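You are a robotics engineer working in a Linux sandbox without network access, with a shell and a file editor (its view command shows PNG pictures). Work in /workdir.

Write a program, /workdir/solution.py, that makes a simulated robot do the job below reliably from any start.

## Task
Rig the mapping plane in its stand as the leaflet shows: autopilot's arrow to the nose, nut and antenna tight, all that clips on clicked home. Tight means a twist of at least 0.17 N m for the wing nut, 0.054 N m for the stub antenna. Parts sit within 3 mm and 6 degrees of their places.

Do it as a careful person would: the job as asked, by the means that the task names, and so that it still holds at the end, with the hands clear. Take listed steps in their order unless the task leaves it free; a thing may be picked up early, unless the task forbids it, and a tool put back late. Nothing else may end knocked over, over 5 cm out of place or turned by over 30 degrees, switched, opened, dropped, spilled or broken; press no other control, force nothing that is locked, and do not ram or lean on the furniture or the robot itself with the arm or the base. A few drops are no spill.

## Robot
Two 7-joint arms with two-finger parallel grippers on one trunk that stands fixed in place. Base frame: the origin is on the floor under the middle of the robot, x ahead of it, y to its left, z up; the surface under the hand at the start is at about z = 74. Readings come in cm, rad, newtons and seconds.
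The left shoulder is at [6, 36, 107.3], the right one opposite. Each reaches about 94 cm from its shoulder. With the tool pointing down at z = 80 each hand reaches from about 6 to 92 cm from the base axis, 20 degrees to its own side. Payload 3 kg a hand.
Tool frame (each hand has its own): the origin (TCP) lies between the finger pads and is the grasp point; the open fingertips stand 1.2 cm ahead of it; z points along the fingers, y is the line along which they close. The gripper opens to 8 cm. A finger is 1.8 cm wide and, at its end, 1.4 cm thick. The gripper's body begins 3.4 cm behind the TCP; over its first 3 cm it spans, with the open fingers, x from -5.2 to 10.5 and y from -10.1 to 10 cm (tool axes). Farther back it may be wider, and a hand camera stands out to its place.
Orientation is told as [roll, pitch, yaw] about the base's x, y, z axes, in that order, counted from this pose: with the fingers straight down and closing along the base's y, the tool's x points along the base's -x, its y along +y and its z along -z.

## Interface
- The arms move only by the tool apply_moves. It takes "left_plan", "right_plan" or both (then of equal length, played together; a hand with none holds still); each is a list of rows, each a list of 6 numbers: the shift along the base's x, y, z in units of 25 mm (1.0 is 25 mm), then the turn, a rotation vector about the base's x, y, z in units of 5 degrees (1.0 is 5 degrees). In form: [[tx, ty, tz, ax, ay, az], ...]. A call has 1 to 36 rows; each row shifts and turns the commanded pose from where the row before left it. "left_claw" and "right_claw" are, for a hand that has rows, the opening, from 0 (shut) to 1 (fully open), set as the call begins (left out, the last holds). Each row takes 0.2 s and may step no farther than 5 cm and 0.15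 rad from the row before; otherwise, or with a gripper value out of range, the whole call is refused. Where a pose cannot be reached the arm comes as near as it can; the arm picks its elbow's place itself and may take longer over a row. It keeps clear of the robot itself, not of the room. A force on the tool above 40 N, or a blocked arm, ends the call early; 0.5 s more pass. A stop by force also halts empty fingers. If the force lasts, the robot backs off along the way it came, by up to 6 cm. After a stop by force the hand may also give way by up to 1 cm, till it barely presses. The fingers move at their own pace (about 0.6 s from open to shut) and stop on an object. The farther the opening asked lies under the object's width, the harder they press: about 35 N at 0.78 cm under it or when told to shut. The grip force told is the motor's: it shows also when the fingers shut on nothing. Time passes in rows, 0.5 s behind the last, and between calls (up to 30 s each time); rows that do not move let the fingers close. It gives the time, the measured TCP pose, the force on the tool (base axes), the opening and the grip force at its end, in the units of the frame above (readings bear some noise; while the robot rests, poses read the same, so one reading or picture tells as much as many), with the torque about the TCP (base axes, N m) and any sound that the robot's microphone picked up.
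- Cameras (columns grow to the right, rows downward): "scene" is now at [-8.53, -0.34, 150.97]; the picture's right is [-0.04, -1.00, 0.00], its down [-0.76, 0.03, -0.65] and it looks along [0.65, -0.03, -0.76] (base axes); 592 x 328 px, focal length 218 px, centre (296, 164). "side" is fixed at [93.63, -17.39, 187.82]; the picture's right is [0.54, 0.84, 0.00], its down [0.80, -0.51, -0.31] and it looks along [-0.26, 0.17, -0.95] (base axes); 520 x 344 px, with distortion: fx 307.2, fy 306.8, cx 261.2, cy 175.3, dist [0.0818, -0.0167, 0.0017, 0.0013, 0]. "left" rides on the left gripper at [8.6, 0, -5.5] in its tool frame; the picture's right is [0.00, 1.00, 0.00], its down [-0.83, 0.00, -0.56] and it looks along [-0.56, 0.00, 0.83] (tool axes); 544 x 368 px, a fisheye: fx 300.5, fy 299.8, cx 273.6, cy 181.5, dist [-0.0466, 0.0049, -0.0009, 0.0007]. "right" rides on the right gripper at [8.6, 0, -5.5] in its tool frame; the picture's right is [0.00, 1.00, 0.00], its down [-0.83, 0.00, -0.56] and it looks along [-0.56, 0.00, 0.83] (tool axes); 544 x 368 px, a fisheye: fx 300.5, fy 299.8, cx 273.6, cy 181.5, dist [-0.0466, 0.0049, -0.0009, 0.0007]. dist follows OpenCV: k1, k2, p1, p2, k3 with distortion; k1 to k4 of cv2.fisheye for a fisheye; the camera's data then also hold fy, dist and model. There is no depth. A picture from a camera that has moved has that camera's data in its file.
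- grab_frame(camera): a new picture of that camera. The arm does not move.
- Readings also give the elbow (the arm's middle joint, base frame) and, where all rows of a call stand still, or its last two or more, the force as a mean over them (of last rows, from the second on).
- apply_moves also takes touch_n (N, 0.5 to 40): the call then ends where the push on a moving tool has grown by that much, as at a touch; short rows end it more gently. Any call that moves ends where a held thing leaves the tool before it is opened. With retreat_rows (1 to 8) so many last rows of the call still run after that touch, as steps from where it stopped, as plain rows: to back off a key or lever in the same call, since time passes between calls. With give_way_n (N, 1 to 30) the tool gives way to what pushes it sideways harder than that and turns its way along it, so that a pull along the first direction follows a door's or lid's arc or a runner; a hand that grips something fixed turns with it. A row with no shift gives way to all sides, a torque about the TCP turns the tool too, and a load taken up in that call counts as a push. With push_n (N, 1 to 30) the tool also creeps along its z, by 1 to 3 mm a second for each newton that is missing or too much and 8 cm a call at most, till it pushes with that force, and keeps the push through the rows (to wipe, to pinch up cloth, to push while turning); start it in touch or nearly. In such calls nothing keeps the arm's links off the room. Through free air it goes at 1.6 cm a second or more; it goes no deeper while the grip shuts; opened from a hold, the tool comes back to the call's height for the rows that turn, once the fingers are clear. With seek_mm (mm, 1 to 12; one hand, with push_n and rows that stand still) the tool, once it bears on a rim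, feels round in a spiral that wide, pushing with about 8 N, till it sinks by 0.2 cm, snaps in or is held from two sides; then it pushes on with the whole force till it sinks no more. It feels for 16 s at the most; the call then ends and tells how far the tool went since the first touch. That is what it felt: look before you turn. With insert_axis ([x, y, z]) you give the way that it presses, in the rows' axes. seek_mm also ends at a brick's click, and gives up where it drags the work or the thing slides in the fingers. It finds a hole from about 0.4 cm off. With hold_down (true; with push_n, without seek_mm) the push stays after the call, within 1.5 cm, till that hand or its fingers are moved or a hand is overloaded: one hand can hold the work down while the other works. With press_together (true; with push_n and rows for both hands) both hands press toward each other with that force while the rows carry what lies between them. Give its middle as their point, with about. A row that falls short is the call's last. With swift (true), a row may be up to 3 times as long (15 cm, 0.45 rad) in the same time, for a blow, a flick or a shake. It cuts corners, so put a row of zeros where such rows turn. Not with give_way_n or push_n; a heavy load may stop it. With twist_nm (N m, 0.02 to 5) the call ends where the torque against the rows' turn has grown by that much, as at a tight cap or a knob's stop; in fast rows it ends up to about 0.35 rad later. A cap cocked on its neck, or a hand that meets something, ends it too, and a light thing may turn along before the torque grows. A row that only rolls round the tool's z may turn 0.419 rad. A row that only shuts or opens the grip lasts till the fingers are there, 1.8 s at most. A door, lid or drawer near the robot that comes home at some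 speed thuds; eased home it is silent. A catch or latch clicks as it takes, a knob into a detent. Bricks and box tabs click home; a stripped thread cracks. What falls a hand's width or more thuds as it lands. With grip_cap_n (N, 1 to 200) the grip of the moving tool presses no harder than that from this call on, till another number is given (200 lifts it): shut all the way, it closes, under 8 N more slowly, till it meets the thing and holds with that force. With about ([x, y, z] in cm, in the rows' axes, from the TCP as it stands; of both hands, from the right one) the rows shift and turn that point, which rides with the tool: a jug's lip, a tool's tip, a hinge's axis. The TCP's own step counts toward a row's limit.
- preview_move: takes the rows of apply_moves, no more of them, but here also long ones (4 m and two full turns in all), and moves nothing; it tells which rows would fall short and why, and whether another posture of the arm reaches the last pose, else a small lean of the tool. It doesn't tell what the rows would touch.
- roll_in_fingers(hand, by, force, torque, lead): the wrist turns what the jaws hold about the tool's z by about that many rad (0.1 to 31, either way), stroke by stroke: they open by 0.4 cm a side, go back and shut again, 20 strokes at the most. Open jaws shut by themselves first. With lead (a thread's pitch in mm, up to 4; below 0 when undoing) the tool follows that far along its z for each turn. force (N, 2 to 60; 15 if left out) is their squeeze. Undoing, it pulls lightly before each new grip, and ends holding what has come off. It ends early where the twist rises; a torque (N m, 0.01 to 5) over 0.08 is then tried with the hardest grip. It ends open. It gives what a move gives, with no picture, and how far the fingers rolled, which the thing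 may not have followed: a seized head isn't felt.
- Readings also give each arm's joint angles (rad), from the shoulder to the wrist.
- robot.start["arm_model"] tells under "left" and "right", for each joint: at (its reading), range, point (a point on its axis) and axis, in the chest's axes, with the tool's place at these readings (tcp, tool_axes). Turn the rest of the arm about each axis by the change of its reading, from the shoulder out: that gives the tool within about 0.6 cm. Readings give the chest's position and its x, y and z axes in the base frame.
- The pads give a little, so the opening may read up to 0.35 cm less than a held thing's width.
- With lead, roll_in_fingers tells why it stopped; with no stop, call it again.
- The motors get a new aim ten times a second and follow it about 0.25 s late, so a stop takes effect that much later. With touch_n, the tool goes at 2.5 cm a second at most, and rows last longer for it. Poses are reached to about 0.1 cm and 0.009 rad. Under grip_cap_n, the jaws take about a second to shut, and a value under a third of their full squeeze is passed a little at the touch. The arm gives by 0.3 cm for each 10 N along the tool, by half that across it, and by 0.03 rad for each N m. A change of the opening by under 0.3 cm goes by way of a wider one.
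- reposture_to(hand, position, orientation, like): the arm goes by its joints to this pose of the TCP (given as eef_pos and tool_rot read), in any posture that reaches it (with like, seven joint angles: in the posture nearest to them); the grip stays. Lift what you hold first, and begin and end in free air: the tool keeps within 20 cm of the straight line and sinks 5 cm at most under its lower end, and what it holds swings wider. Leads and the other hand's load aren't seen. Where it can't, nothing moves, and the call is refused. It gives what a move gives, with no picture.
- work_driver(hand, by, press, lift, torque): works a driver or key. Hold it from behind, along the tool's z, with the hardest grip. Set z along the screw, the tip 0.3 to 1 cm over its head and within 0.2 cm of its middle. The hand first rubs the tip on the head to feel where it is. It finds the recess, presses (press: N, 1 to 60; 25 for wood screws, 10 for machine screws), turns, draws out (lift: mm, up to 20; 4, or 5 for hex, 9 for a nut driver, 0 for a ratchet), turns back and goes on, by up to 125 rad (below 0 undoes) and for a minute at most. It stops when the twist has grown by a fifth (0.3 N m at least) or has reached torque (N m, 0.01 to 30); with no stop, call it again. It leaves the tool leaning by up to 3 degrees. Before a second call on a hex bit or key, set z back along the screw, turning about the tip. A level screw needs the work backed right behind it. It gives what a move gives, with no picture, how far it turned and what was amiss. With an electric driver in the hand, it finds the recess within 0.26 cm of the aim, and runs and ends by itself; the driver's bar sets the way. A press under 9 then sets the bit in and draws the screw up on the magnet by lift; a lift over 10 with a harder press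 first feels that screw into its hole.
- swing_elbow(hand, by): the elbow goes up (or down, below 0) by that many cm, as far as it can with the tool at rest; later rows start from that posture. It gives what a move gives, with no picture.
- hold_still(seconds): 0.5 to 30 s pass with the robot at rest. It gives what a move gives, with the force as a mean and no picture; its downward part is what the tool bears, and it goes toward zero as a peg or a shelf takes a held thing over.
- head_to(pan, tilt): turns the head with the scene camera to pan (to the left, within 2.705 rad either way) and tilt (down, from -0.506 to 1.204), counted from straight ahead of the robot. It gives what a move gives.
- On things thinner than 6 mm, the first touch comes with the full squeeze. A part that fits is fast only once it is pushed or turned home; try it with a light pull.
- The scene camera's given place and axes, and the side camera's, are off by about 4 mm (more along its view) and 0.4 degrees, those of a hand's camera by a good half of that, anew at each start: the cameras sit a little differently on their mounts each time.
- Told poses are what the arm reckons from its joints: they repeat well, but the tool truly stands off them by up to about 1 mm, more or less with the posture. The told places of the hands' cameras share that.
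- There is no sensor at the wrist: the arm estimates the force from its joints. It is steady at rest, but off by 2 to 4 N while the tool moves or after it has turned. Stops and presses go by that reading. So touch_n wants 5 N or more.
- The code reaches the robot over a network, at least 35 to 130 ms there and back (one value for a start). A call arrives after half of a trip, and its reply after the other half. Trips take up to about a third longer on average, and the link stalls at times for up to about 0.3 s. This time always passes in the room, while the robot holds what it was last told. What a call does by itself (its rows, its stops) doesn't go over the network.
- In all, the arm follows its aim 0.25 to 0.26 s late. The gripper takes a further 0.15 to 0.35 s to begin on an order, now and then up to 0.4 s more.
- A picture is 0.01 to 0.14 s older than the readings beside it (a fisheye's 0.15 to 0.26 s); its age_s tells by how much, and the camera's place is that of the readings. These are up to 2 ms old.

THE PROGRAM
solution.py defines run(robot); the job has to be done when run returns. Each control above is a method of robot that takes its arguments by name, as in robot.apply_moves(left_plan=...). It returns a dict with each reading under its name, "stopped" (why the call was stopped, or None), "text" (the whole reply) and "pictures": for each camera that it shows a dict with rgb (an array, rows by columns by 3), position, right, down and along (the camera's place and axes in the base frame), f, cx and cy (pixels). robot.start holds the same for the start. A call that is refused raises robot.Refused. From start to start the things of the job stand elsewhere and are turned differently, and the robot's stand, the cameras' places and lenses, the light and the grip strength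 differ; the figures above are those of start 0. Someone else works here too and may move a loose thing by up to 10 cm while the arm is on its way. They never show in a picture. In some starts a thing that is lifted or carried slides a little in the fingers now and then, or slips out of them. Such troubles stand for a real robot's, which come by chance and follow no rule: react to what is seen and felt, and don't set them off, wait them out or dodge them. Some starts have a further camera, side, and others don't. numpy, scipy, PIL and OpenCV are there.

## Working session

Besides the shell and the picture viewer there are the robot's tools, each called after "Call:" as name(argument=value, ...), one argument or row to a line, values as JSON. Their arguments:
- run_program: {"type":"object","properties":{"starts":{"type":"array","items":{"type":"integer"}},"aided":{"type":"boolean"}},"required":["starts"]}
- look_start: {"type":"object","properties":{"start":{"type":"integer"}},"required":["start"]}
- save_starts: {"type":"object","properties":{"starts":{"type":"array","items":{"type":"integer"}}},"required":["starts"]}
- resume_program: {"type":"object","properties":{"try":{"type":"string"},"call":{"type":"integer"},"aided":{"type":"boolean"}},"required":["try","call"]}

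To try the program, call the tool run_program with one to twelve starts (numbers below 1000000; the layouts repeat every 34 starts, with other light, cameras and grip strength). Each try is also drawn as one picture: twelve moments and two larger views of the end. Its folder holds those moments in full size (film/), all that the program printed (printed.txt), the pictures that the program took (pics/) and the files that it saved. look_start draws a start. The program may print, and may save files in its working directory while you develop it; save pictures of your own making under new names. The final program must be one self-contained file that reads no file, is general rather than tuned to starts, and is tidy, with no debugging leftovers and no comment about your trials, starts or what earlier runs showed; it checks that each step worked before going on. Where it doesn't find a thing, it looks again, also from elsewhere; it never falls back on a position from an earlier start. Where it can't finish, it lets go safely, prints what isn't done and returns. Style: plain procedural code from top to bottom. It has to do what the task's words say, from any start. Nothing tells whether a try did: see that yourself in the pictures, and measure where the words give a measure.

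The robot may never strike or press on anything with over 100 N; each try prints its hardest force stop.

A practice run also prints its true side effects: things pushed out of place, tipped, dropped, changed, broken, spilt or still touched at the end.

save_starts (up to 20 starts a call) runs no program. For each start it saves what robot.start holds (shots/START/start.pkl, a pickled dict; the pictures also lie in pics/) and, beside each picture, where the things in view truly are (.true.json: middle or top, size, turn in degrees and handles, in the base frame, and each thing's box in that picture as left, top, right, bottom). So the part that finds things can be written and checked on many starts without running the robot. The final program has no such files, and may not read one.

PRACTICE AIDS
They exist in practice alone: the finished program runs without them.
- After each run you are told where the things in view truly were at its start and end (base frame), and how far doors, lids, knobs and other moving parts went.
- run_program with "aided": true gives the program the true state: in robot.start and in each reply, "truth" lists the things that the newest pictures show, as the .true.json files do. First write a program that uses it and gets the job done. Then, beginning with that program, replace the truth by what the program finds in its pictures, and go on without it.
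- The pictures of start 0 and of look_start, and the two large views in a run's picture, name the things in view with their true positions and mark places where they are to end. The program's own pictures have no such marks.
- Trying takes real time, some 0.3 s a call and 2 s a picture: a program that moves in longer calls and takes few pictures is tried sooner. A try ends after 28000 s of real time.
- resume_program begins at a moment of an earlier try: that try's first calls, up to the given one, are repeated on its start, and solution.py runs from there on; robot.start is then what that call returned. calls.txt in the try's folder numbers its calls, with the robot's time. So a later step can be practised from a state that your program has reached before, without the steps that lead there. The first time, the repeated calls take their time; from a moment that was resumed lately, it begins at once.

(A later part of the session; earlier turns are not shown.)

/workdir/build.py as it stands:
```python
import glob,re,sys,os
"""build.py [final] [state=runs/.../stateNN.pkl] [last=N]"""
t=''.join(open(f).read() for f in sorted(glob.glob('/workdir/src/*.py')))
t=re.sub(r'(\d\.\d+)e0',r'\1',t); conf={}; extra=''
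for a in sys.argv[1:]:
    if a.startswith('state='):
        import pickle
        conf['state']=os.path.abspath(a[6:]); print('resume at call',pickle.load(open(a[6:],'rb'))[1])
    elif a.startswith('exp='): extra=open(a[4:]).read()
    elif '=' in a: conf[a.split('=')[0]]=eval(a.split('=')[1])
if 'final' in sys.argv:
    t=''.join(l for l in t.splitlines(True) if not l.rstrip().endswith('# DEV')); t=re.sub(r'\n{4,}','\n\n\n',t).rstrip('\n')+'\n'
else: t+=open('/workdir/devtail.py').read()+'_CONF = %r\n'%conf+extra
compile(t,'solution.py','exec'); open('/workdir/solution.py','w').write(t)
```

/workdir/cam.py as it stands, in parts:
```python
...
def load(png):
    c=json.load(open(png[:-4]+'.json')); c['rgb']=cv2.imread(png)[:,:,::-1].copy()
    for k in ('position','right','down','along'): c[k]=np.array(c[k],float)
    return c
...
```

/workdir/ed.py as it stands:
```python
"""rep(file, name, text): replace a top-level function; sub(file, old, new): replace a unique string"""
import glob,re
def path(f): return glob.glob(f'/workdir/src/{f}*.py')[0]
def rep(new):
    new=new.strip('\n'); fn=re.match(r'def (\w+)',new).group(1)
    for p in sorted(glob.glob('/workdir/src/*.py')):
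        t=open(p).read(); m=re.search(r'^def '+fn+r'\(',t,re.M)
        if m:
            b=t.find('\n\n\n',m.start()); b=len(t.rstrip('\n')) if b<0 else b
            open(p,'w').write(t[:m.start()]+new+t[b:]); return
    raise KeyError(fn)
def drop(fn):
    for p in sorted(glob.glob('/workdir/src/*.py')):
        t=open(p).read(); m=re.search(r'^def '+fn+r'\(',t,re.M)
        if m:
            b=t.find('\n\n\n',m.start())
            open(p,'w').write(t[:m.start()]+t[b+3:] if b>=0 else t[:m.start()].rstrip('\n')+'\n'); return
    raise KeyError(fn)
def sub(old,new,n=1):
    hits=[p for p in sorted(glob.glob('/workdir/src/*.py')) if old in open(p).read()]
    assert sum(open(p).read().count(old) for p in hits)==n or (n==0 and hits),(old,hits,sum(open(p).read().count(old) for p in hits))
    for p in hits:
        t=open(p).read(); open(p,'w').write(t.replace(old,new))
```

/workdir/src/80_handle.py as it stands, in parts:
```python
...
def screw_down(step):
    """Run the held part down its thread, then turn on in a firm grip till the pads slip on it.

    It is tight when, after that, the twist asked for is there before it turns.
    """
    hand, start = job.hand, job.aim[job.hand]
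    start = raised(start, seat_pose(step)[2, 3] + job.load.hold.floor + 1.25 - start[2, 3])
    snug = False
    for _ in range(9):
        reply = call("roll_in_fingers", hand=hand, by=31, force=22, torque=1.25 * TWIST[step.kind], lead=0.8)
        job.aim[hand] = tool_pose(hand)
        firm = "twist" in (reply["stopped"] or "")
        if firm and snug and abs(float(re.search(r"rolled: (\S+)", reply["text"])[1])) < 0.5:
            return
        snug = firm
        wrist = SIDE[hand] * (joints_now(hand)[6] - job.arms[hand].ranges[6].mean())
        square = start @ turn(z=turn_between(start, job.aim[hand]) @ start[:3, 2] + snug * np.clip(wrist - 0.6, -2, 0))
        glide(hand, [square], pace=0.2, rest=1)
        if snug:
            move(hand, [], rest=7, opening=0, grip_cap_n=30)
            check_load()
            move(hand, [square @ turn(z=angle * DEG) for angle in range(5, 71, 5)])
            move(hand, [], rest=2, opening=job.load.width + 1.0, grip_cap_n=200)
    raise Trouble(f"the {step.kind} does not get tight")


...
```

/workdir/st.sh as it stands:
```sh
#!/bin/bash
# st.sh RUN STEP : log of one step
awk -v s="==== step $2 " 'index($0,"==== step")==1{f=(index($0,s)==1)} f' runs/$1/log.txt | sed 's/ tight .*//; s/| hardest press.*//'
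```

```bash
cd /workdir && python - <<'E'
from ed import *
sub('job.load.hold.floor + 1.25 - start[2, 3])','job.load.hold.floor + 1.45 - start[2, 3])')
E
grep -E "^(pick clamp|slide|slid |TROUBLE|examined|==== step [3-8] |refit clamp|looked)" runs/014_start129/log.txt | sed 's/ ((.*//' | cut -c1-150 | head -50; for s in 119 129; do ./st.sh 014_start$s 15 | grep -E "^(pick|touch|seek|sits|press)" | cut -c1-150; done
```

```text
==== step 3 hatch call 95 cpu 9 real 309
slide clamp right [4.00 0.00 0.00] tilt 12.00
refit clamp [-0.15 0.05 -0.07] [-0.06 0.01 0.17] 0.80 seen 1.00
refit clamp [-0.03 -0.04 -0.07] [0.02 0.03 -0.17] 0.14 seen 1.00
TROUBLE the clamp is not where it was
looked for rest 0 (0.03 0.01 0.01) False
looked for clamp 0 (0.63) [88.40 -10.77 73.92]
examined clamp 0.71 [88.47 -10.83 74.28] up [-0.01 -0.00 1.00]
slide clamp right [-1.53 -3.70 0.00] tilt 26.97
refit clamp [0.22 0.29 0.26] [0.25 -0.15 0.32] 0.92 seen 1.00
refit clamp [-0.02 -0.06 0.09] [0.16 -0.13 -0.05] 0.25 seen 1.00
TROUBLE the clamp is not where it was
looked for rest 0 (0.13 0.04 0.01) False
looked for clamp 0 (0.63) [88.41 -10.78 73.89]
examined clamp 0.64 [88.46 -10.87 74.21] up [0.01 0.01 1.00]
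==== step 4 gps call 195 cpu 55 real 704
==== step 5 green wing call 217 cpu 56 real 770
==== step 6 red wing call 238 cpu 61 real 834
slide tailplane right [-8.31 3.44 0.00] tilt 16.00
slid 0.75
==== step 7 clamp call 317 cpu 96 real 1072
TROUBLE there is no way to get at the clamp
looked for rest 0 (0.76 0.03) [68.65 -42.27 74.02]
looked for clamp 0 (0.62) [88.40 -10.76 73.90]
examined clamp 0.68 [88.48 -10.81 74.29] up [-0.00 -0.00 1.00]
slide clamp right [-1.53 -3.70 0.00] tilt 26.97
refit clamp [0.03 -0.01 0.04] [0.01 0.02 -0.03] 0.74 seen 1.00
refit clamp [-0.05 0.02 -0.01] [-0.01 -0.07 0.08] 0.70 seen 1.00
slid 0.72
pick clamp right cost 3.24 [0.00 0.00 1.02] w 5.40  tilt 16.00 to [70.37 0.15 83.59] lean 0.18 0.14
refit clamp [-0.00 -0.02 -0.01] [0.00 0.02 -0.16] 0.88 seen 1.00
refit clamp [-0.00 -0.02 -0.06] [-0.02 -0.02 0.01] 0.80 seen 1.00
==== step 8 nut call 368 cpu 106 real 1186
pick tailplane right cost 20.80 [0.22 1.70 1.00] w 5.10  tilt 36.00 to [86.57 0.05 82.98] lean 0.02 10.83
touch [0.01 0.02 1.00]
seek [0.08 0.08 0.27]
sits [0.02 -0.04 -0.03] [-0.24 0.17 -0.00] (0.98 0.90) 
pick tailplane right cost -0.41 [0.00 0.00 1.00] w 5.00  tilt 0.21 to [55.96 -57.98 74.00] lean 0.21 0.00
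pick tailplane right cost 20.71 [0.22 1.70 1.00] w 5.10  tilt 36.00 to [86.46 -0.23 82.85] lean 0.20 11.06
touch [0.07 0.04 1.03]
seek [0.12 0.02 0.38]
sits [0.05 0.02 0.12] [-0.37 -0.14 -0.06] (0.94 0.87) 
```

```bash
cd /workdir && python build.py
```

```text
(no output)
```

Call:
run_program(
  starts=[40,42,43,46,47,56,60,63,67,99,35,37],
)

```text
start 40: the program ran to its end; ended at 1072 s after 489 calls; force stops 0; side effects: none; picture: runs/016_start40/film.png
truly, at the start (base frame, cm): plane battery middle [40.8, 10.3, 75.7], turned -35.0 degrees; mapping camera middle [80.8, 19.4, 75.7], turned -132.0 degrees; autopilot middle [49.1, 15.2, 75.6], turned -160.0 degrees; red-banded wing middle [52.0, -53.0, 76.5], turned 124.0 degrees; wing servo middle [63.8, 18.8, 75.4], turned 144.0 degrees; green-banded wing middle [45.5, 42.5, 76.4], turned 91.0 degrees; wing servo middle [34.9, 27.4, 75.4], turned -140.0 degrees; wing clamp middle [71.3, 13.8, 74.4], turned -147.0 degrees; tailplane middle [78.6, -40.2, 74.4], turned 122.0 degrees; bay hatch middle [75.5, 32.7, 75.6], turned 63.0 degrees; gps puck middle [41.9, 24.5, 74.7], turned -68.0 degrees; wing nut middle [72.9, 45.9, 74.7], turned -65.0 degrees; tail fin middle [48.2, -8.8, 78.1], turned -47.0 degrees; stub antenna middle [71.9, -11.2, 77.0], turned -71.0 degrees; motor pod middle [38.9, -13.2, 75.7], turned 0.0 degrees; motor pod middle [45.4, -25.2, 75.7], turned -85.0 degrees
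truly, at the end (base frame, cm): plane battery middle [44.7, 0.1, 80.1], turned -90.0 degrees; mapping camera middle [49.5, 0.1, 80.1], turned -90.0 degrees; autopilot middle [53.1, 0.1, 80.0], turned -90.0 degrees; red-banded wing middle [60.5, -14.2, 83.7], turned -90.0 degrees; wing servo middle [59.9, -16.4, 85.3], turned -90.0 degrees; green-banded wing middle [60.5, 14.3, 83.7], turned -90.0 degrees; wing servo middle [59.8, 16.6, 85.3], turned -90.0 degrees; wing clamp middle [60.4, 0.1, 84.2], turned -90.0 degrees; tailplane middle [76.4, 0.1, 82.4], turned -90.0 degrees; bay hatch middle [48.4, 0.0, 81.9], turned 90.0 degrees; gps puck middle [48.4, 0.0, 83.4], turned -124.0 degrees; wing nut middle [60.4, 0.1, 85.3], turned -131.0 degrees; tail fin middle [76.7, 0.1, 86.9], turned -90.0 degrees; stub antenna middle [68.2, 0.1, 85.8], turned -93.0 degrees; motor pod middle [58.1, 9.3, 85.6], turned -90.0 degrees; motor pod middle [58.1, -9.1, 85.6], turned -90.0 degrees
The plane is rigged.

start 42: the program ran to its end; ended at 1457 s after 699 calls; force stops 0; side effects: none; picture: runs/016_start42/film.png
truly, at the start (base frame, cm): plane battery middle [48.8, 23.1, 75.7], turned -88.0 degrees; mapping camera middle [47.0, 3.4, 75.7], turned 128.0 degrees; autopilot middle [51.6, 11.0, 75.6], turned 53.0 degrees; red-banded wing middle [48.8, -52.4, 76.1], turned 28.0 degrees; wing servo middle [46.8, 13.4, 75.4], turned 59.0 degrees; green-banded wing middle [64.4, 41.6, 76.2], turned -36.0 degrees; wing servo middle [54.0, 4.2, 75.4], turned -56.0 degrees; wing clamp middle [74.6, 19.1, 74.4], turned -149.0 degrees; tailplane middle [72.5, -37.5, 74.4], turned -75.0 degrees; bay hatch middle [75.3, 8.6, 75.6], turned -103.0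 degrees; gps puck middle [39.6, 30.0, 74.7], turned -12.0 degrees; wing nut middle [66.8, 17.9, 74.7], turned -81.0 degrees; tail fin middle [66.2, -15.1, 78.1], turned 138.0 degrees; stub antenna middle [52.6, -32.4, 77.0], turned 95.0 degrees; motor pod middle [41.1, -18.3, 75.7], turned 109.0 degrees; motor pod middle [54.8, -22.0, 75.7], turned 87.0 degrees
truly, at the end (base frame, cm): plane battery middle [44.8, -5.0, 80.1], turned -90.0 degrees; mapping camera middle [49.7, -5.0, 80.1], turned 90.0 degrees; autopilot middle [53.3, -5.0, 80.0], turned -90.0 degrees; red-banded wing middle [60.5, -19.3, 83.7], turned -90.0 degrees; wing servo middle [60.1, 11.5, 85.3], turned 89.0 degrees; green-banded wing middle [60.7, 9.2, 83.7], turned -90.0 degrees; wing servo middle [59.9, -21.5, 85.3], turned 90.0 degrees; wing clamp middle [60.6, -5.0, 84.2], turned -90.0 degrees; tailplane middle [76.5, -5.1, 82.4], turned -91.0 degrees; bay hatch middle [48.6, -5.0, 81.9], turned -90.0 degrees; gps puck middle [48.6, -5.0, 83.4], turned -16.0 degrees; wing nut middle [60.6, -5.0, 85.3], turned 172.0 degrees; tail fin middle [76.8, -5.1, 86.9], turned -90.0 degrees; stub antenna middle [68.4, -5.1, 85.8], turned -152.0 degrees; motor pod middle [58.3, 4.2, 85.6], turned -91.0 degrees; motor pod middle [58.2, -14.2, 85.6], turned -90.0 degrees
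The plane is rigged.

start 43: the program ran to its end; ended at 1107 s after 492 calls; force stops 0; side effects: none; picture: runs/016_start43/film.png
truly, at the start (base frame, cm): plane battery middle [60.8, 32.0, 75.7], turned 158.0 degrees; mapping camera middle [46.4, 21.6, 75.7], turned -112.0 degrees; autopilot middle [38.6, 29.4, 75.6], turned 165.0 degrees; red-banded wing middle [46.9, -38.7, 76.1], turned -85.0 degrees; wing servo middle [45.7, -2.6, 75.4], turned 145.0 degrees; green-banded wing middle [50.2, 49.5, 75.6], turned 87.0 degrees; wing servo middle [74.7, 26.9, 75.4], turned -93.0 degrees; wing clamp middle [62.6, 21.6, 74.4], turned -113.0 degrees; tailplane middle [84.7, -20.1, 74.4], turned 176.0 degrees; bay hatch middle [68.8, 46.1, 75.6], turned -172.0 degrees; gps puck middle [35.6, 17.9, 74.7], turned 5.0 degrees; wing nut middle [64.3, -0.7, 74.7], turned 27.0 degrees; tail fin middle [64.3, -22.2, 78.1], turned -82.0 degrees; stub antenna middle [46.5, -8.4, 77.0], turned 110.0 degrees; motor pod middle [32.6, -2.7, 75.7], turned 164.0 degrees; motor pod middle [40.3, -17.1, 75.7], turned -99.0 degrees
truly, at the end (base frame, cm): plane battery middle [39.8, 10.0, 80.1], turned 90.0 degrees; autopilot middle [48.3, 10.0, 80.0], turned -90.0 degrees; red-banded wing middle [55.5, -4.3, 83.7], turned -90.0 degrees; wing servo middle [54.8, -6.5, 85.3], turned 89.0 degrees; green-banded wing middle [55.6, 24.2, 83.7], turned -90.0 degrees; wing servo middle [55.0, 26.4, 85.3], turned -90.0 degrees; wing clamp middle [55.5, 10.0, 84.2], turned 90.0 degrees; tailplane middle [71.5, 9.9, 82.4], turned -89.0 degrees; bay hatch middle [43.5, 10.0, 81.9], turned 89.0 degrees; gps puck middle [43.5, 10.0, 83.4], turned -19.0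 degrees; wing nut middle [55.5, 10.0, 85.3], turned 15.0 degrees; tail fin middle [71.8, 9.9, 86.9], turned -90.0 degrees; stub antenna middle [63.3, 9.9, 85.8], turned -130.0 degrees; motor pod middle [53.2, 19.2, 85.6], turned -91.0 degrees; motor pod middle [53.1, 0.8, 85.6], turned -91.0 degrees; winglet middle [55.4, 36.6, 86.7], turned -90.0 degrees
The plane is rigged.

start 46: the program ran to its end; ended at 1199 s after 553 calls; force stops 0; side effects: none; picture: runs/016_start46/film.png
truly, at the start (base frame, cm): plane battery middle [55.0, 14.1, 75.7], turned 59.0 degrees; mapping camera middle [45.8, 19.5, 75.7], turned 65.0 degrees; autopilot middle [52.4, 20.8, 75.6], turned 177.0 degrees; red-banded wing middle [53.2, -45.6, 75.4], turned 113.0 degrees; wing servo middle [44.0, 14.2, 75.4], turned 168.0 degrees; green-banded wing middle [56.4, 55.9, 76.2], turned -48.0 degrees; wing servo middle [74.1, 20.3, 75.4], turned -82.0 degrees; wing clamp middle [83.5, 29.5, 74.4], turned -35.0 degrees; tailplane middle [75.5, -36.1, 74.4], turned 110.0 degrees; bay hatch middle [70.1, 32.1, 75.6], turned -29.0 degrees; gps puck middle [42.3, 31.9, 74.7], turned -164.0 degrees; wing nut middle [77.2, 48.4, 74.7], turned 119.0 degrees; tail fin middle [72.9, -5.7, 78.1], turned 81.0 degrees; stub antenna middle [75.6, -10.0, 77.0], turned -164.0 degrees; motor pod middle [53.9, -8.6, 75.7], turned 3.0 degrees; motor pod middle [44.1, -22.6, 75.7], turned 36.0 degrees
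truly, at the end (base frame, cm): plane battery middle [44.9, 5.0, 80.1], turned 90.0 degrees; mapping camera middle [49.7, 5.0, 80.1], turned 90.0 degrees; autopilot middle [53.2, 5.0, 80.0], turned -90.0 degrees; red-banded wing middle [60.5, -9.3, 83.7], turned -90.0 degrees; wing servo middle [59.9, -11.5, 85.3], turned 90.0 degrees; green-banded wing middle [60.6, 19.2, 83.7], turned -90.0 degrees; wing servo middle [60.0, 21.5, 85.3], turned -90.0 degrees; wing clamp middle [60.5, 5.0, 84.2], turned 90.0 degrees; tailplane middle [76.6, 4.9, 82.4], turned -90.0 degrees; bay hatch middle [48.5, 5.0, 81.9], turned -90.0 degrees; gps puck middle [48.5, 5.0, 83.4], turned 156.0 degrees; wing nut middle [60.5, 5.0, 85.3], turned 34.0 degrees; tail fin middle [76.8, 4.9, 86.9], turned -91.0 degrees; stub antenna middle [68.3, 5.0, 85.8], turned -150.0 degrees; motor pod middle [58.2, 14.2, 85.6], turned -90.0 degrees; motor pod middle [58.2, -4.2, 85.6], turned -90.0 degrees
The plane is rigged.

start 47: the program ran to its end; ended at 1060 s after 500 calls; force stops 0; side effects: none; picture: runs/016_start47/film.png
truly, at the start (base frame, cm): plane battery middle [40.5, 15.6, 75.7], turned 110.0 degrees; mapping camera middle [65.1, 23.0, 75.7], turned -109.0 degrees; autopilot middle [40.8, 33.2, 75.6], turned -13.0 degrees; red-banded wing middle [60.9, -48.8, 76.1], turned 83.0 degrees; wing servo middle [45.7, 21.7, 75.4], turned 161.0 degrees; green-banded wing middle [67.9, 46.2, 76.2], turned -70.0 degrees; wing servo middle [43.1, 46.6, 75.4], turned -169.0 degrees; wing clamp middle [54.8, 11.8, 74.4], turned -173.0 degrees; tailplane middle [80.1, -28.4, 74.4], turned -87.0 degrees; bay hatch middle [78.6, 12.6, 75.6], turned -2.0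 degrees; gps puck middle [69.6, 13.8, 74.7], turned -25.0 degrees; wing nut middle [84.7, 27.1, 74.7], turned -102.0 degrees; tail fin middle [70.3, -27.6, 78.1], turned 45.0 degrees; stub antenna middle [55.7, -7.9, 77.0], turned -55.0 degrees; motor pod middle [43.4, -16.5, 75.7], turned 142.0 degrees; motor pod middle [41.3, -30.4, 75.7], turned 180.0 degrees
truly, at the end (base frame, cm): plane battery middle [44.9, 0.0, 80.1], turned 90.0 degrees; mapping camera middle [49.7, 0.0, 80.1], turned -90.0 degrees; autopilot middle [53.3, 0.0, 80.0], turned -90.0 degrees; red-banded wing middle [60.6, -14.2, 83.7], turned -90.0 degrees; wing servo middle [60.0, -16.5, 85.3], turned 90.0 degrees; green-banded wing middle [60.5, 14.3, 83.7], turned -90.0 degrees; wing servo middle [60.0, 16.6, 85.3], turned 90.0 degrees; wing clamp middle [60.5, 0.1, 84.2], turned -90.0 degrees; tailplane middle [76.5, 0.1, 82.4], turned -90.0 degrees; bay hatch middle [48.5, 0.0, 81.9], turned -90.0 degrees; gps puck middle [48.5, 0.0, 83.4], turned -63.0 degrees; wing nut middle [60.5, 0.0, 85.3], turned -156.0 degrees; tail fin middle [76.7, 0.1, 86.9], turned -90.0 degrees; stub antenna middle [68.3, 0.1, 85.8], turned -39.0 degrees; motor pod middle [58.2, 9.3, 85.6], turned -90.0 degrees; motor pod middle [58.2, -9.2, 85.6], turned -89.0 degrees
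The plane is rigged.

start 56: the program ran to its end; ended at 1101 s after 509 calls; force stops 0; side effects: none; picture: runs/016_start56/film.png
truly, at the start (base frame, cm): plane battery middle [35.6, 19.0, 75.7], turned -84.0 degrees; mapping camera middle [29.8, -10.6, 75.7], turned 84.0 degrees; autopilot middle [36.9, 8.8, 75.6], turned 54.0 degrees; red-banded wing middle [45.7, -52.0, 76.0], turned -32.0 degrees; wing servo middle [42.7, 20.9, 75.4], turned 102.0 degrees; green-banded wing middle [47.5, 52.3, 75.1], turned 8.0 degrees; wing servo middle [41.5, 7.5, 75.4], turned -4.0 degrees; wing clamp middle [69.7, 14.1, 74.4], turned 30.0 degrees; tailplane middle [69.6, -34.8, 74.4], turned -86.0 degrees; bay hatch middle [71.1, 41.4, 75.6], turned 1.0 degrees; gps puck middle [61.6, 30.5, 74.7], turned -155.0 degrees; wing nut middle [85.3, 34.4, 74.7], turned -70.0 degrees; tail fin middle [82.0, -26.7, 78.1], turned 115.0 degrees; stub antenna middle [60.4, -9.9, 77.0], turned 24.0 degrees; motor pod middle [43.0, -13.6, 75.7], turned -65.0 degrees; motor pod middle [40.3, -27.9, 75.7], turned -83.0 degrees
truly, at the end (base frame, cm): plane battery middle [39.7, 0.1, 80.1], turned -90.0 degrees; mapping camera middle [44.5, 0.1, 80.1], turned 90.0 degrees; autopilot middle [48.1, 0.1, 80.0], turned -90.0 degrees; red-banded wing middle [55.4, -14.2, 83.7], turned -90.0 degrees; wing servo middle [54.8, 16.6, 85.3], turned 90.0 degrees; green-banded wing middle [55.5, 14.3, 83.7], turned -90.0 degrees; wing servo middle [54.9, -16.4, 85.3], turned -90.0 degrees; wing clamp middle [55.4, 0.1, 84.2], turned -90.0 degrees; tailplane middle [71.4, 0.1, 82.4], turned -90.0 degrees; bay hatch middle [43.4, 0.0, 81.9], turned -90.0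 degrees; gps puck middle [43.4, 0.0, 83.4], turned -161.0 degrees; wing nut middle [55.4, 0.0, 85.3], turned -78.0 degrees; tail fin middle [71.7, 0.1, 86.9], turned -90.0 degrees; stub antenna middle [63.2, 0.1, 85.8], turned -27.0 degrees; motor pod middle [53.1, 9.3, 85.6], turned -91.0 degrees; motor pod middle [53.1, -9.2, 85.6], turned -90.0 degrees
The plane is rigged.

start 60: the program ran to its end; ended at 1243 s after 580 calls; force stops 0; side effects: none; picture: runs/016_start60/film.png
truly, at the start (base frame, cm): plane battery middle [49.3, 5.5, 75.7], turned 57.0 degrees; mapping camera middle [37.3, 17.8, 75.7], turned 49.0 degrees; autopilot middle [54.5, 22.7, 75.6], turned -55.0 degrees; red-banded wing middle [67.8, -48.2, 76.5], turned -32.0 degrees; wing servo middle [46.9, 26.2, 75.4], turned -137.0 degrees; green-banded wing middle [43.4, 42.4, 76.4], turned 179.0 degrees; wing servo middle [68.3, 3.4, 75.4], turned -89.0 degrees; wing clamp middle [88.0, 31.1, 74.4], turned 52.0 degrees; tailplane middle [72.6, -49.7, 74.4], turned -89.0 degrees; bay hatch middle [77.4, 8.6, 75.6], turned 21.0 degrees; gps puck middle [70.1, 30.1, 74.7], turned -104.0 degrees; wing nut middle [66.5, 7.3, 74.7], turned 67.0 degrees; tail fin middle [71.7, -14.7, 78.1], turned -104.0 degrees; stub antenna middle [49.5, -17.0, 77.0], turned 172.0 degrees; motor pod middle [39.9, -18.8, 75.7], turned -87.0 degrees; motor pod middle [42.4, -32.7, 75.7], turned -105.0 degrees
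truly, at the end (base frame, cm): plane battery middle [44.9, -5.0, 80.1], turned -90.0 degrees; mapping camera middle [49.7, -5.0, 80.1], turned -90.0 degrees; autopilot middle [53.3, -5.0, 80.0], turned -90.0 degrees; red-banded wing middle [60.7, -19.2, 83.7], turned -89.0 degrees; wing servo middle [60.1, 11.5, 85.3], turned -90.0 degrees; green-banded wing middle [60.6, 9.3, 83.7], turned -90.0 degrees; wing servo middle [60.1, -21.5, 85.3], turned -90.0 degrees; wing clamp middle [60.5, -5.0, 84.2], turned -90.0 degrees; tailplane middle [76.6, -5.0, 82.4], turned -90.0 degrees; bay hatch middle [48.6, -5.0, 81.9], turned -90.0 degrees; gps puck middle [48.6, -5.0, 83.4], turned -174.0 degrees; wing nut middle [60.6, -5.0, 85.3], turned -30.0 degrees; tail fin middle [76.8, -5.0, 86.9], turned -90.0 degrees; stub antenna middle [68.4, -5.0, 85.8], turned 2.0 degrees; motor pod middle [58.2, 4.3, 85.6], turned -91.0 degrees; motor pod middle [58.3, -14.2, 85.6], turned -89.0 degrees
The plane is rigged.

start 63: the program ran to its end; ended at 2543 s after 1264 calls; force stops 0; side effects: none; picture: runs/016_start63/film.png
truly, at the start (base frame, cm): plane battery middle [55.5, 4.8, 75.7], turned 178.0 degrees; mapping camera middle [41.5, 14.1, 75.7], turned -38.0 degrees; autopilot middle [45.6, 20.7, 75.6], turned 23.0 degrees; red-banded wing middle [79.0, -45.2, 75.8], turned -99.0 degrees; wing servo middle [65.8, 20.9, 75.4], turned -38.0 degrees; green-banded wing middle [53.2, 44.4, 76.5], turned -142.0 degrees; wing servo middle [71.0, 36.6, 75.4], turned 143.0 degrees; wing clamp middle [77.5, 9.1, 74.4], turned -22.0 degrees; tailplane middle [84.2, -35.2, 74.4], turned -134.0 degrees; bay hatch middle [82.5, 33.8, 75.6],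 turned 25.0 degrees; gps puck middle [49.9, 7.0, 74.7], turned 37.0 degrees; tail fin middle [60.3, -37.4, 78.1], turned -140.0 degrees; stub antenna middle [51.5, -24.9, 77.0], turned -103.0 degrees; motor pod middle [42.9, -15.4, 75.7], turned 164.0 degrees; motor pod middle [38.4, -28.8, 75.7], turned -178.0 degrees; winglet middle [75.7, -12.2, 76.7], turned -73.0 degrees
truly, at the end (base frame, cm): plane battery middle [44.8, -5.0, 80.1], turned -90.0 degrees; mapping camera middle [49.6, -5.0, 80.1], turned -90.0 degrees; red-banded wing middle [60.5, -19.3, 83.7], turned -90.0 degrees; wing servo middle [59.9, -21.5, 85.3], turned -90.0 degrees; green-banded wing middle [60.6, 9.2, 83.7], turned -91.0 degrees; wing servo middle [60.0, 11.5, 85.3], turned 89.0 degrees; wing clamp middle [60.5, -5.0, 84.2], turned 89.0 degrees; tailplane middle [76.5, -5.1, 82.4], turned -90.0 degrees; bay hatch middle [48.5, -5.0, 81.9], turned -90.0 degrees; gps puck middle [48.5, -5.0, 83.4], turned 27.0 degrees; wing nut middle [60.5, -5.0, 85.3], turned 50.0 degrees; tail fin middle [78.0, -32.0, 74.7], turned 0.0 degrees; stub antenna middle [51.5, -24.9, 77.0], turned -103.0 degrees; motor pod middle [58.2, 4.2, 85.6], turned -91.0 degrees; motor pod middle [58.2, -14.2, 85.6], turned -90.0 degrees; winglet middle [60.5, 21.6, 86.7], turned -90.0 degrees
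Stopped: stopped in row 7 (right hand): the held thing left the tool; the commanded pose is now the measured one. Not done: fin, antenna

start 67: the program ran to its end; ended at 1387 s after 645 calls; force stops 0; side effects: none; picture: runs/016_start67/film.png
truly, at the start (base frame, cm): plane battery middle [46.4, 10.8, 75.7], turned 97.0 degrees; mapping camera middle [52.4, 35.9, 75.7], turned 89.0 degrees; autopilot middle [51.7, 18.1, 75.6], turned 15.0 degrees; red-banded wing middle [58.1, -48.7, 76.0], turned -84.0 degrees; wing servo middle [40.1, 13.8, 75.4], turned -40.0 degrees; green-banded wing middle [54.0, 52.2, 76.0], turned -171.0 degrees; wing servo middle [69.1, 27.5, 75.4], turned -116.0 degrees; wing clamp middle [88.9, 27.8, 74.4], turned -21.0 degrees; tailplane middle [79.6, -15.3, 74.4], turned -71.0 degrees; bay hatch middle [73.3, 16.3, 75.6], turned 12.0 degrees; gps puck middle [42.1, 26.0, 74.7], turned 137.0 degrees; wing nut middle [72.7, 37.7, 74.7], turned 161.0 degrees; tail fin middle [47.3, -36.4, 78.1], turned 97.0 degrees; stub antenna middle [70.2, -10.0, 77.0], turned -128.0 degrees; motor pod middle [39.6, -14.1, 75.7], turned 93.0 degrees; motor pod middle [57.4, -19.6, 75.7], turned 94.0 degrees
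truly, at the end (base frame, cm): plane battery middle [44.8, 0.0, 80.1], turned 90.0 degrees; mapping camera middle [49.6, 0.1, 80.1], turned 90.0 degrees; autopilot middle [53.2, 0.1, 80.0], turned -90.0 degrees; red-banded wing middle [60.6, -14.2, 83.7], turned -89.0 degrees; wing servo middle [60.0, -16.4, 85.3], turned 91.0 degrees; green-banded wing middle [60.5, 14.3, 83.7], turned -90.0 degrees; wing servo middle [59.9, 16.5, 85.3], turned -90.0 degrees; wing clamp middle [60.4, 0.0, 84.2], turned -90.0 degrees; tailplane middle [76.4, 0.1, 82.4], turned -90.0 degrees; bay hatch middle [48.4, 0.0, 81.9], turned -90.0 degrees; gps puck middle [48.4, 0.0, 83.4], turned 169.0 degrees; wing nut middle [60.4, 0.0, 85.3], turned 117.0 degrees; tail fin middle [76.7, 0.1, 86.9], turned -90.0 degrees; stub antenna middle [68.2, 0.1, 85.8], turned -86.0 degrees; motor pod middle [58.2, -9.2, 85.6], turned -90.0 degrees; motor pod middle [58.1, 9.3, 85.6], turned -90.0 degrees
The plane is rigged.

start 99: the program ran to its end; ended at 1188 s after 573 calls; force stops 0; side effects: none; picture: runs/016_start99/film.png
truly, at the start (base frame, cm): plane battery middle [33.9, 23.9, 75.7], turned -48.0 degrees; mapping camera middle [37.8, 14.0, 75.7], turned 134.0 degrees; autopilot middle [42.5, 21.6, 75.6], turned -154.0 degrees; red-banded wing middle [61.0, -36.1, 76.7], turned -4.0 degrees; wing servo middle [26.5, 26.0, 75.4], turned 120.0 degrees; green-banded wing middle [33.2, 48.2, 76.7], turned -140.0 degrees; wing servo middle [62.6, 17.2, 75.4], turned 96.0 degrees; wing clamp middle [61.4, 26.9, 74.4], turned 142.0 degrees; tailplane middle [64.2, -22.9, 74.4], turned -175.0 degrees; bay hatch middle [83.2, 30.3, 75.6], turned -73.0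 degrees; gps puck middle [31.6, 37.1, 74.7], turned 59.0 degrees; wing nut middle [70.3, 19.8, 74.7], turned 126.0 degrees; tail fin middle [58.8, -5.0, 78.1], turned 95.0 degrees; stub antenna middle [35.8, -47.4, 77.0], turned 107.0 degrees; motor pod middle [35.3, -11.7, 75.7], turned -177.0 degrees; motor pod middle [33.0, -28.3, 75.7], turned 91.0 degrees
truly, at the end (base frame, cm): plane battery middle [34.8, 5.0, 80.1], turned -90.0 degrees; red-banded wing middle [50.5, -9.3, 83.7], turned -90.0 degrees; wing servo middle [49.9, -11.5, 85.3], turned 90.0 degrees; green-banded wing middle [50.6, 19.3, 83.7], turned -90.0 degrees; wing servo middle [50.1, 21.5, 85.3], turned 89.0 degrees; wing clamp middle [50.5, 5.0, 84.2], turned 90.0 degrees; tailplane middle [66.5, 4.9, 82.4], turned -90.0 degrees; bay hatch middle [38.5, 5.0, 81.9], turned -90.0 degrees; gps puck middle [38.5, 5.0, 83.4], turned 53.0 degrees; wing nut middle [50.5, 5.0, 85.3], turned 88.0 degrees; tail fin middle [66.7, 4.9, 86.9], turned -90.0 degrees; stub antenna middle [58.3, 5.0, 85.8], turned 161.0 degrees; motor pod middle [48.2, 14.2, 85.6], turned -91.0 degrees; motor pod middle [48.1, -4.2, 85.6], turned -91.0 degrees; winglet middle [50.5, 31.6, 86.7], turned -90.0 degrees; winglet middle [50.2, -21.6, 86.7], turned -90.0 degrees
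The plane is rigged.

start 35: the program ran to its end; ended at 1316 s after 618 calls; force stops 0; side effects: none; picture: runs/016_start35/film.png
truly, at the start (base frame, cm): plane battery middle [39.5, 27.8, 75.7], turned 30.0 degrees; mapping camera middle [52.4, 20.3, 75.7], turned -76.0 degrees; autopilot middle [44.2, 6.8, 75.6], turned 10.0 degrees; red-banded wing middle [61.4, -56.2, 76.3], turned -123.0 degrees; wing servo middle [69.4, 10.6, 75.4], turned 124.0 degrees; green-banded wing middle [79.6, 41.1, 76.1], turned -169.0 degrees; wing servo middle [49.5, 29.8, 75.4], turned -97.0 degrees; wing clamp middle [79.3, 11.5, 74.4], turned 171.0 degrees; tailplane middle [78.3, -30.8, 74.4], turned -86.0 degrees; bay hatch middle [69.1, 21.8, 75.6], turned 15.0 degrees; gps puck middle [48.6, 12.6, 74.7], turned -85.0 degrees; wing nut middle [69.8, 5.0, 74.7], turned 76.0 degrees; tail fin middle [61.1, -34.9, 78.1], turned -78.0 degrees; stub antenna middle [65.4, -14.3, 77.0], turned -149.0 degrees; motor pod middle [40.5, -16.3, 75.7], turned 54.0 degrees; motor pod middle [42.0, -35.3, 75.7], turned -86.0 degrees
truly, at the end (base frame, cm): plane battery middle [44.8, -5.0, 80.1], turned 90.0 degrees; mapping camera middle [49.5, -5.0, 80.1], turned 90.0 degrees; autopilot middle [53.1, -5.0, 80.0], turned -90.0 degrees; red-banded wing middle [60.5, -19.3, 83.7], turned -90.0 degrees; wing servo middle [59.9, -21.5, 85.3], turned 90.0 degrees; green-banded wing middle [60.7, 9.2, 83.7], turned -91.0 degrees; wing servo middle [60.2, 11.5, 85.3], turned -90.0 degrees; wing clamp middle [60.5, -5.0, 84.2], turned 90.0 degrees; tailplane middle [76.4, -5.1, 82.4], turned -90.0 degrees; bay hatch middle [48.5, -5.0, 81.9], turned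 -90.0 degrees; gps puck middle [48.5, -5.0, 83.4], turned -137.0 degrees; wing nut middle [60.5, -5.0, 85.3], turned 29.0 degrees; tail fin middle [76.7, -5.1, 86.9], turned -91.0 degrees; stub antenna middle [68.3, -5.1, 85.8], turned -116.0 degrees; motor pod middle [58.3, 4.2, 85.6], turned -91.0 degrees; motor pod middle [58.2, -14.2, 85.6], turned -90.0 degrees
The plane is rigged.

start 37: the program ran to its end; ended at 1090 s after 520 calls; force stops 0; side effects: none; picture: runs/016_start37/film.png
truly, at the start (base frame, cm): plane battery middle [45.0, 17.6, 75.7], turned -84.0 degrees; mapping camera middle [65.7, 23.2, 75.7], turned 92.0 degrees; autopilot middle [45.5, 23.0, 75.6], turned -93.0 degrees; red-banded wing middle [53.7, -53.2, 75.9], turned -58.0 degrees; wing servo middle [50.3, 10.3, 75.4], turned 62.0 degrees; green-banded wing middle [40.5, 46.3, 75.9], turned -169.0 degrees; wing servo middle [36.8, 18.5, 75.4], turned 8.0 degrees; wing clamp middle [73.3, 26.2, 74.4], turned 164.0 degrees; tailplane middle [74.9, -21.9, 74.4], turned -90.0 degrees; bay hatch middle [68.2, 46.2, 75.6], turned -100.0 degrees; gps puck middle [40.3, 29.0, 74.7], turned -60.0 degrees; wing nut middle [63.9, 28.2, 74.7], turned -7.0 degrees; tail fin middle [83.9, -29.5, 78.1], turned -58.0 degrees; stub antenna middle [58.0, -30.9, 77.0], turned 119.0 degrees; motor pod middle [32.2, -13.3, 75.7], turned 160.0 degrees; motor pod middle [45.5, -28.1, 75.7], turned 18.0 degrees
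truly, at the end (base frame, cm): plane battery middle [39.9, 0.0, 80.1], turned -90.0 degrees; mapping camera middle [44.7, 0.0, 80.1], turned 90.0 degrees; autopilot middle [48.2, 0.0, 80.0], turned -90.0 degrees; red-banded wing middle [55.7, -14.2, 83.7], turned -90.0 degrees; wing servo middle [55.0, -16.5, 85.3], turned -90.0 degrees; green-banded wing middle [55.6, 14.3, 83.7], turned -90.0 degrees; wing servo middle [55.0, 16.5, 85.3], turned -90.0 degrees; wing clamp middle [55.6, 0.0, 84.2], turned 90.0 degrees; tailplane middle [71.5, 0.1, 82.4], turned -90.0 degrees; bay hatch middle [43.6, 0.0, 81.9], turned -90.0 degrees; gps puck middle [43.6, 0.0, 83.4], turned -90.0 degrees; wing nut middle [55.6, 0.0, 85.3], turned -41.0 degrees; tail fin middle [71.8, 0.1, 86.9], turned -90.0 degrees; stub antenna middle [63.4, 0.0, 85.8], turned -154.0 degrees; motor pod middle [53.3, 9.2, 85.6], turned -90.0 degrees; motor pod middle [53.3, -9.2, 85.6], turned -89.0 degrees
The plane is rigged.
```

```bash
cd /workdir && python sm.py 016 900
```

```text
35 (1) 4:T[gps is not where it was] 4:ex(gps 1.05) 4:slid(gps) 8:T[stopped in row 3 (left hand): held thing left tool] 8:ex(nut 0.88) 10:slid(servo) 11:ex(pod 0.78) 12:slid(pod) 13:slid(winglet) 13:seek 13:seek 13:seek 13:seek cpu 49 real 1994
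37 (3) 3:slid(servo) 3:ex(servo 0.85) 4:seek cpu 42 real 1704
40 (6) 3:slid(servo) 3:ex(servo 0.81) cpu 42 real 1639
42 (8) 0:T[stopped in row 7 (left hand): held thing left tool] 0:ex(battery 1.11) 2:T[servo is not where it was] 2:ex(servo 0.79) 3:slid(winglet) 3:ex(winglet 0.69) 5:slid(clamp) 6:T[stopped in row 7 (right hand): held thing left tool] 6:ex(red wing) 7:T[stopped in row 3 (left hand): held thing left tool] 7:ex(clamp 0.95) 7:slid(clamp) 11:seek 11:T[pod did not click home] 15:heard: thud row 9 (r 15:T[stopped in row 9 (right hand): held thing left tool] 15:ex(tailplane 0.86) cpu 63 real 2052
43 (9) cpu 94 real 1718
46 (12) 0:T[battery is not where it was] 0:ex(battery 0.97) 0:T[battery slipped out] 0:ex(battery 0.88) 2:T[autopilot slipped out] 2:ex(autopilot 1.07) 3:slid(winglet) 3:ex(winglet 0.70) 6:slid(red wing) cpu 53 real 1758
47 (13) 0:seek 1:T[camera is not where it was] 1:ex(camera 1.04) cpu 48 real 1682
56 (22) 3:slid(winglet) 3:ex(winglet 0.63) 14:seek cpu 38 real 1683
60 (26) 0:T[battery is not where it was] 0:ex(battery 1.08) 3:slid(servo) 3:ex(servo 0.69) 7:seek 15:T[there is no way to get at tailplane] 15:ex(tailplane 0.75) 15:T[there is no way to get at tailplane] 15:ex(tailplane 0.02) 15:ex(tailplane 0.87) cpu 52 real 1822
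63 (29) 0:ex(battery 1.05) 3:slid(winglet) 3:ex(winglet 0.68) 4:slid(gps) 6:ex(nut 0.96) 15:T[there is no way to get at tailplane] 15:ex(tailplane 0.83) 16:T[stopped in row 7 (right hand): held thing left tool] 16:ex(fin 0.82) 16:ex(fin 0.82) 16:ex(fin 0.80) 16:ex(fin 0.81) 16:ex(fin 0.82) 16:ex(fin 0.80) 16:T[stopped in row 3 (right hand): held thing left tool] 16:ex(fin 0.79) 16:ex(fin 0.81) 16:ex(fin 0.80) 16:ex(fin 0.82) 16:ex(fin 0.81) 16:ex(fin 0.79) 16:ex(fin 0.80) 16:ex(fin 0.81) 16:ex(fin 0.79) 16:ex(fin 0.81) 16:ex(fin 0.82) 16:ex(fin 0.81) 16:ex(fin 0.81) 16:ex(fin 0.80) 16:T[stopped in row 7 (right hand): held thing left tool] 16:ex(fin 0.79) 16:ex(fin 0.80) 16:ex(fin 0.79) 16:T[stopped in row 7 (right hand): held thing left tool] 16:ex(fin 0.77) 16:ex(fin 0.80) 16:T[stopped in row 3 (right hand): held thing left tool] 16:ex(fin 0.81) 16:ex(fin 0.81) 16:ex(fin 0.80) 16:T[stopped in r
67 (33) 0:T[battery is not where it was] 0:ex(battery 1.05) 0:slid(battery) 0:ex(battery 1.01) 7:T[stopped in row 3 (left hand): held thing left tool] 7:ex(clamp 0.72) 7:slid(clamp) 10:heard: thud row 12 ( 10:T[stopped in row 12 (right hand): held thing left tool] 10:ex(servo 0.67) 10:slid(servo) 10:ex(servo 0.78) 13:slid(winglet) 13:seek cpu 59 real 2013
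99 (31) 1:slid(camera) 2:T[servo is not where it was] 2:!!  !REFUSED reposture_to Trouble('it found no way there; nothing moved' 2:!!  !REFUSED reposture_to Trouble('it found no way there; nothing moved' 2:ex(servo 0.67) 3:seek 5:slid(winglet) 5:ex(winglet 0.57) 5:ex(winglet 0.56) 10:!!  !REFUSED reposture_to Trouble('it found no way there; nothing moved' cpu 49 real 1826
```

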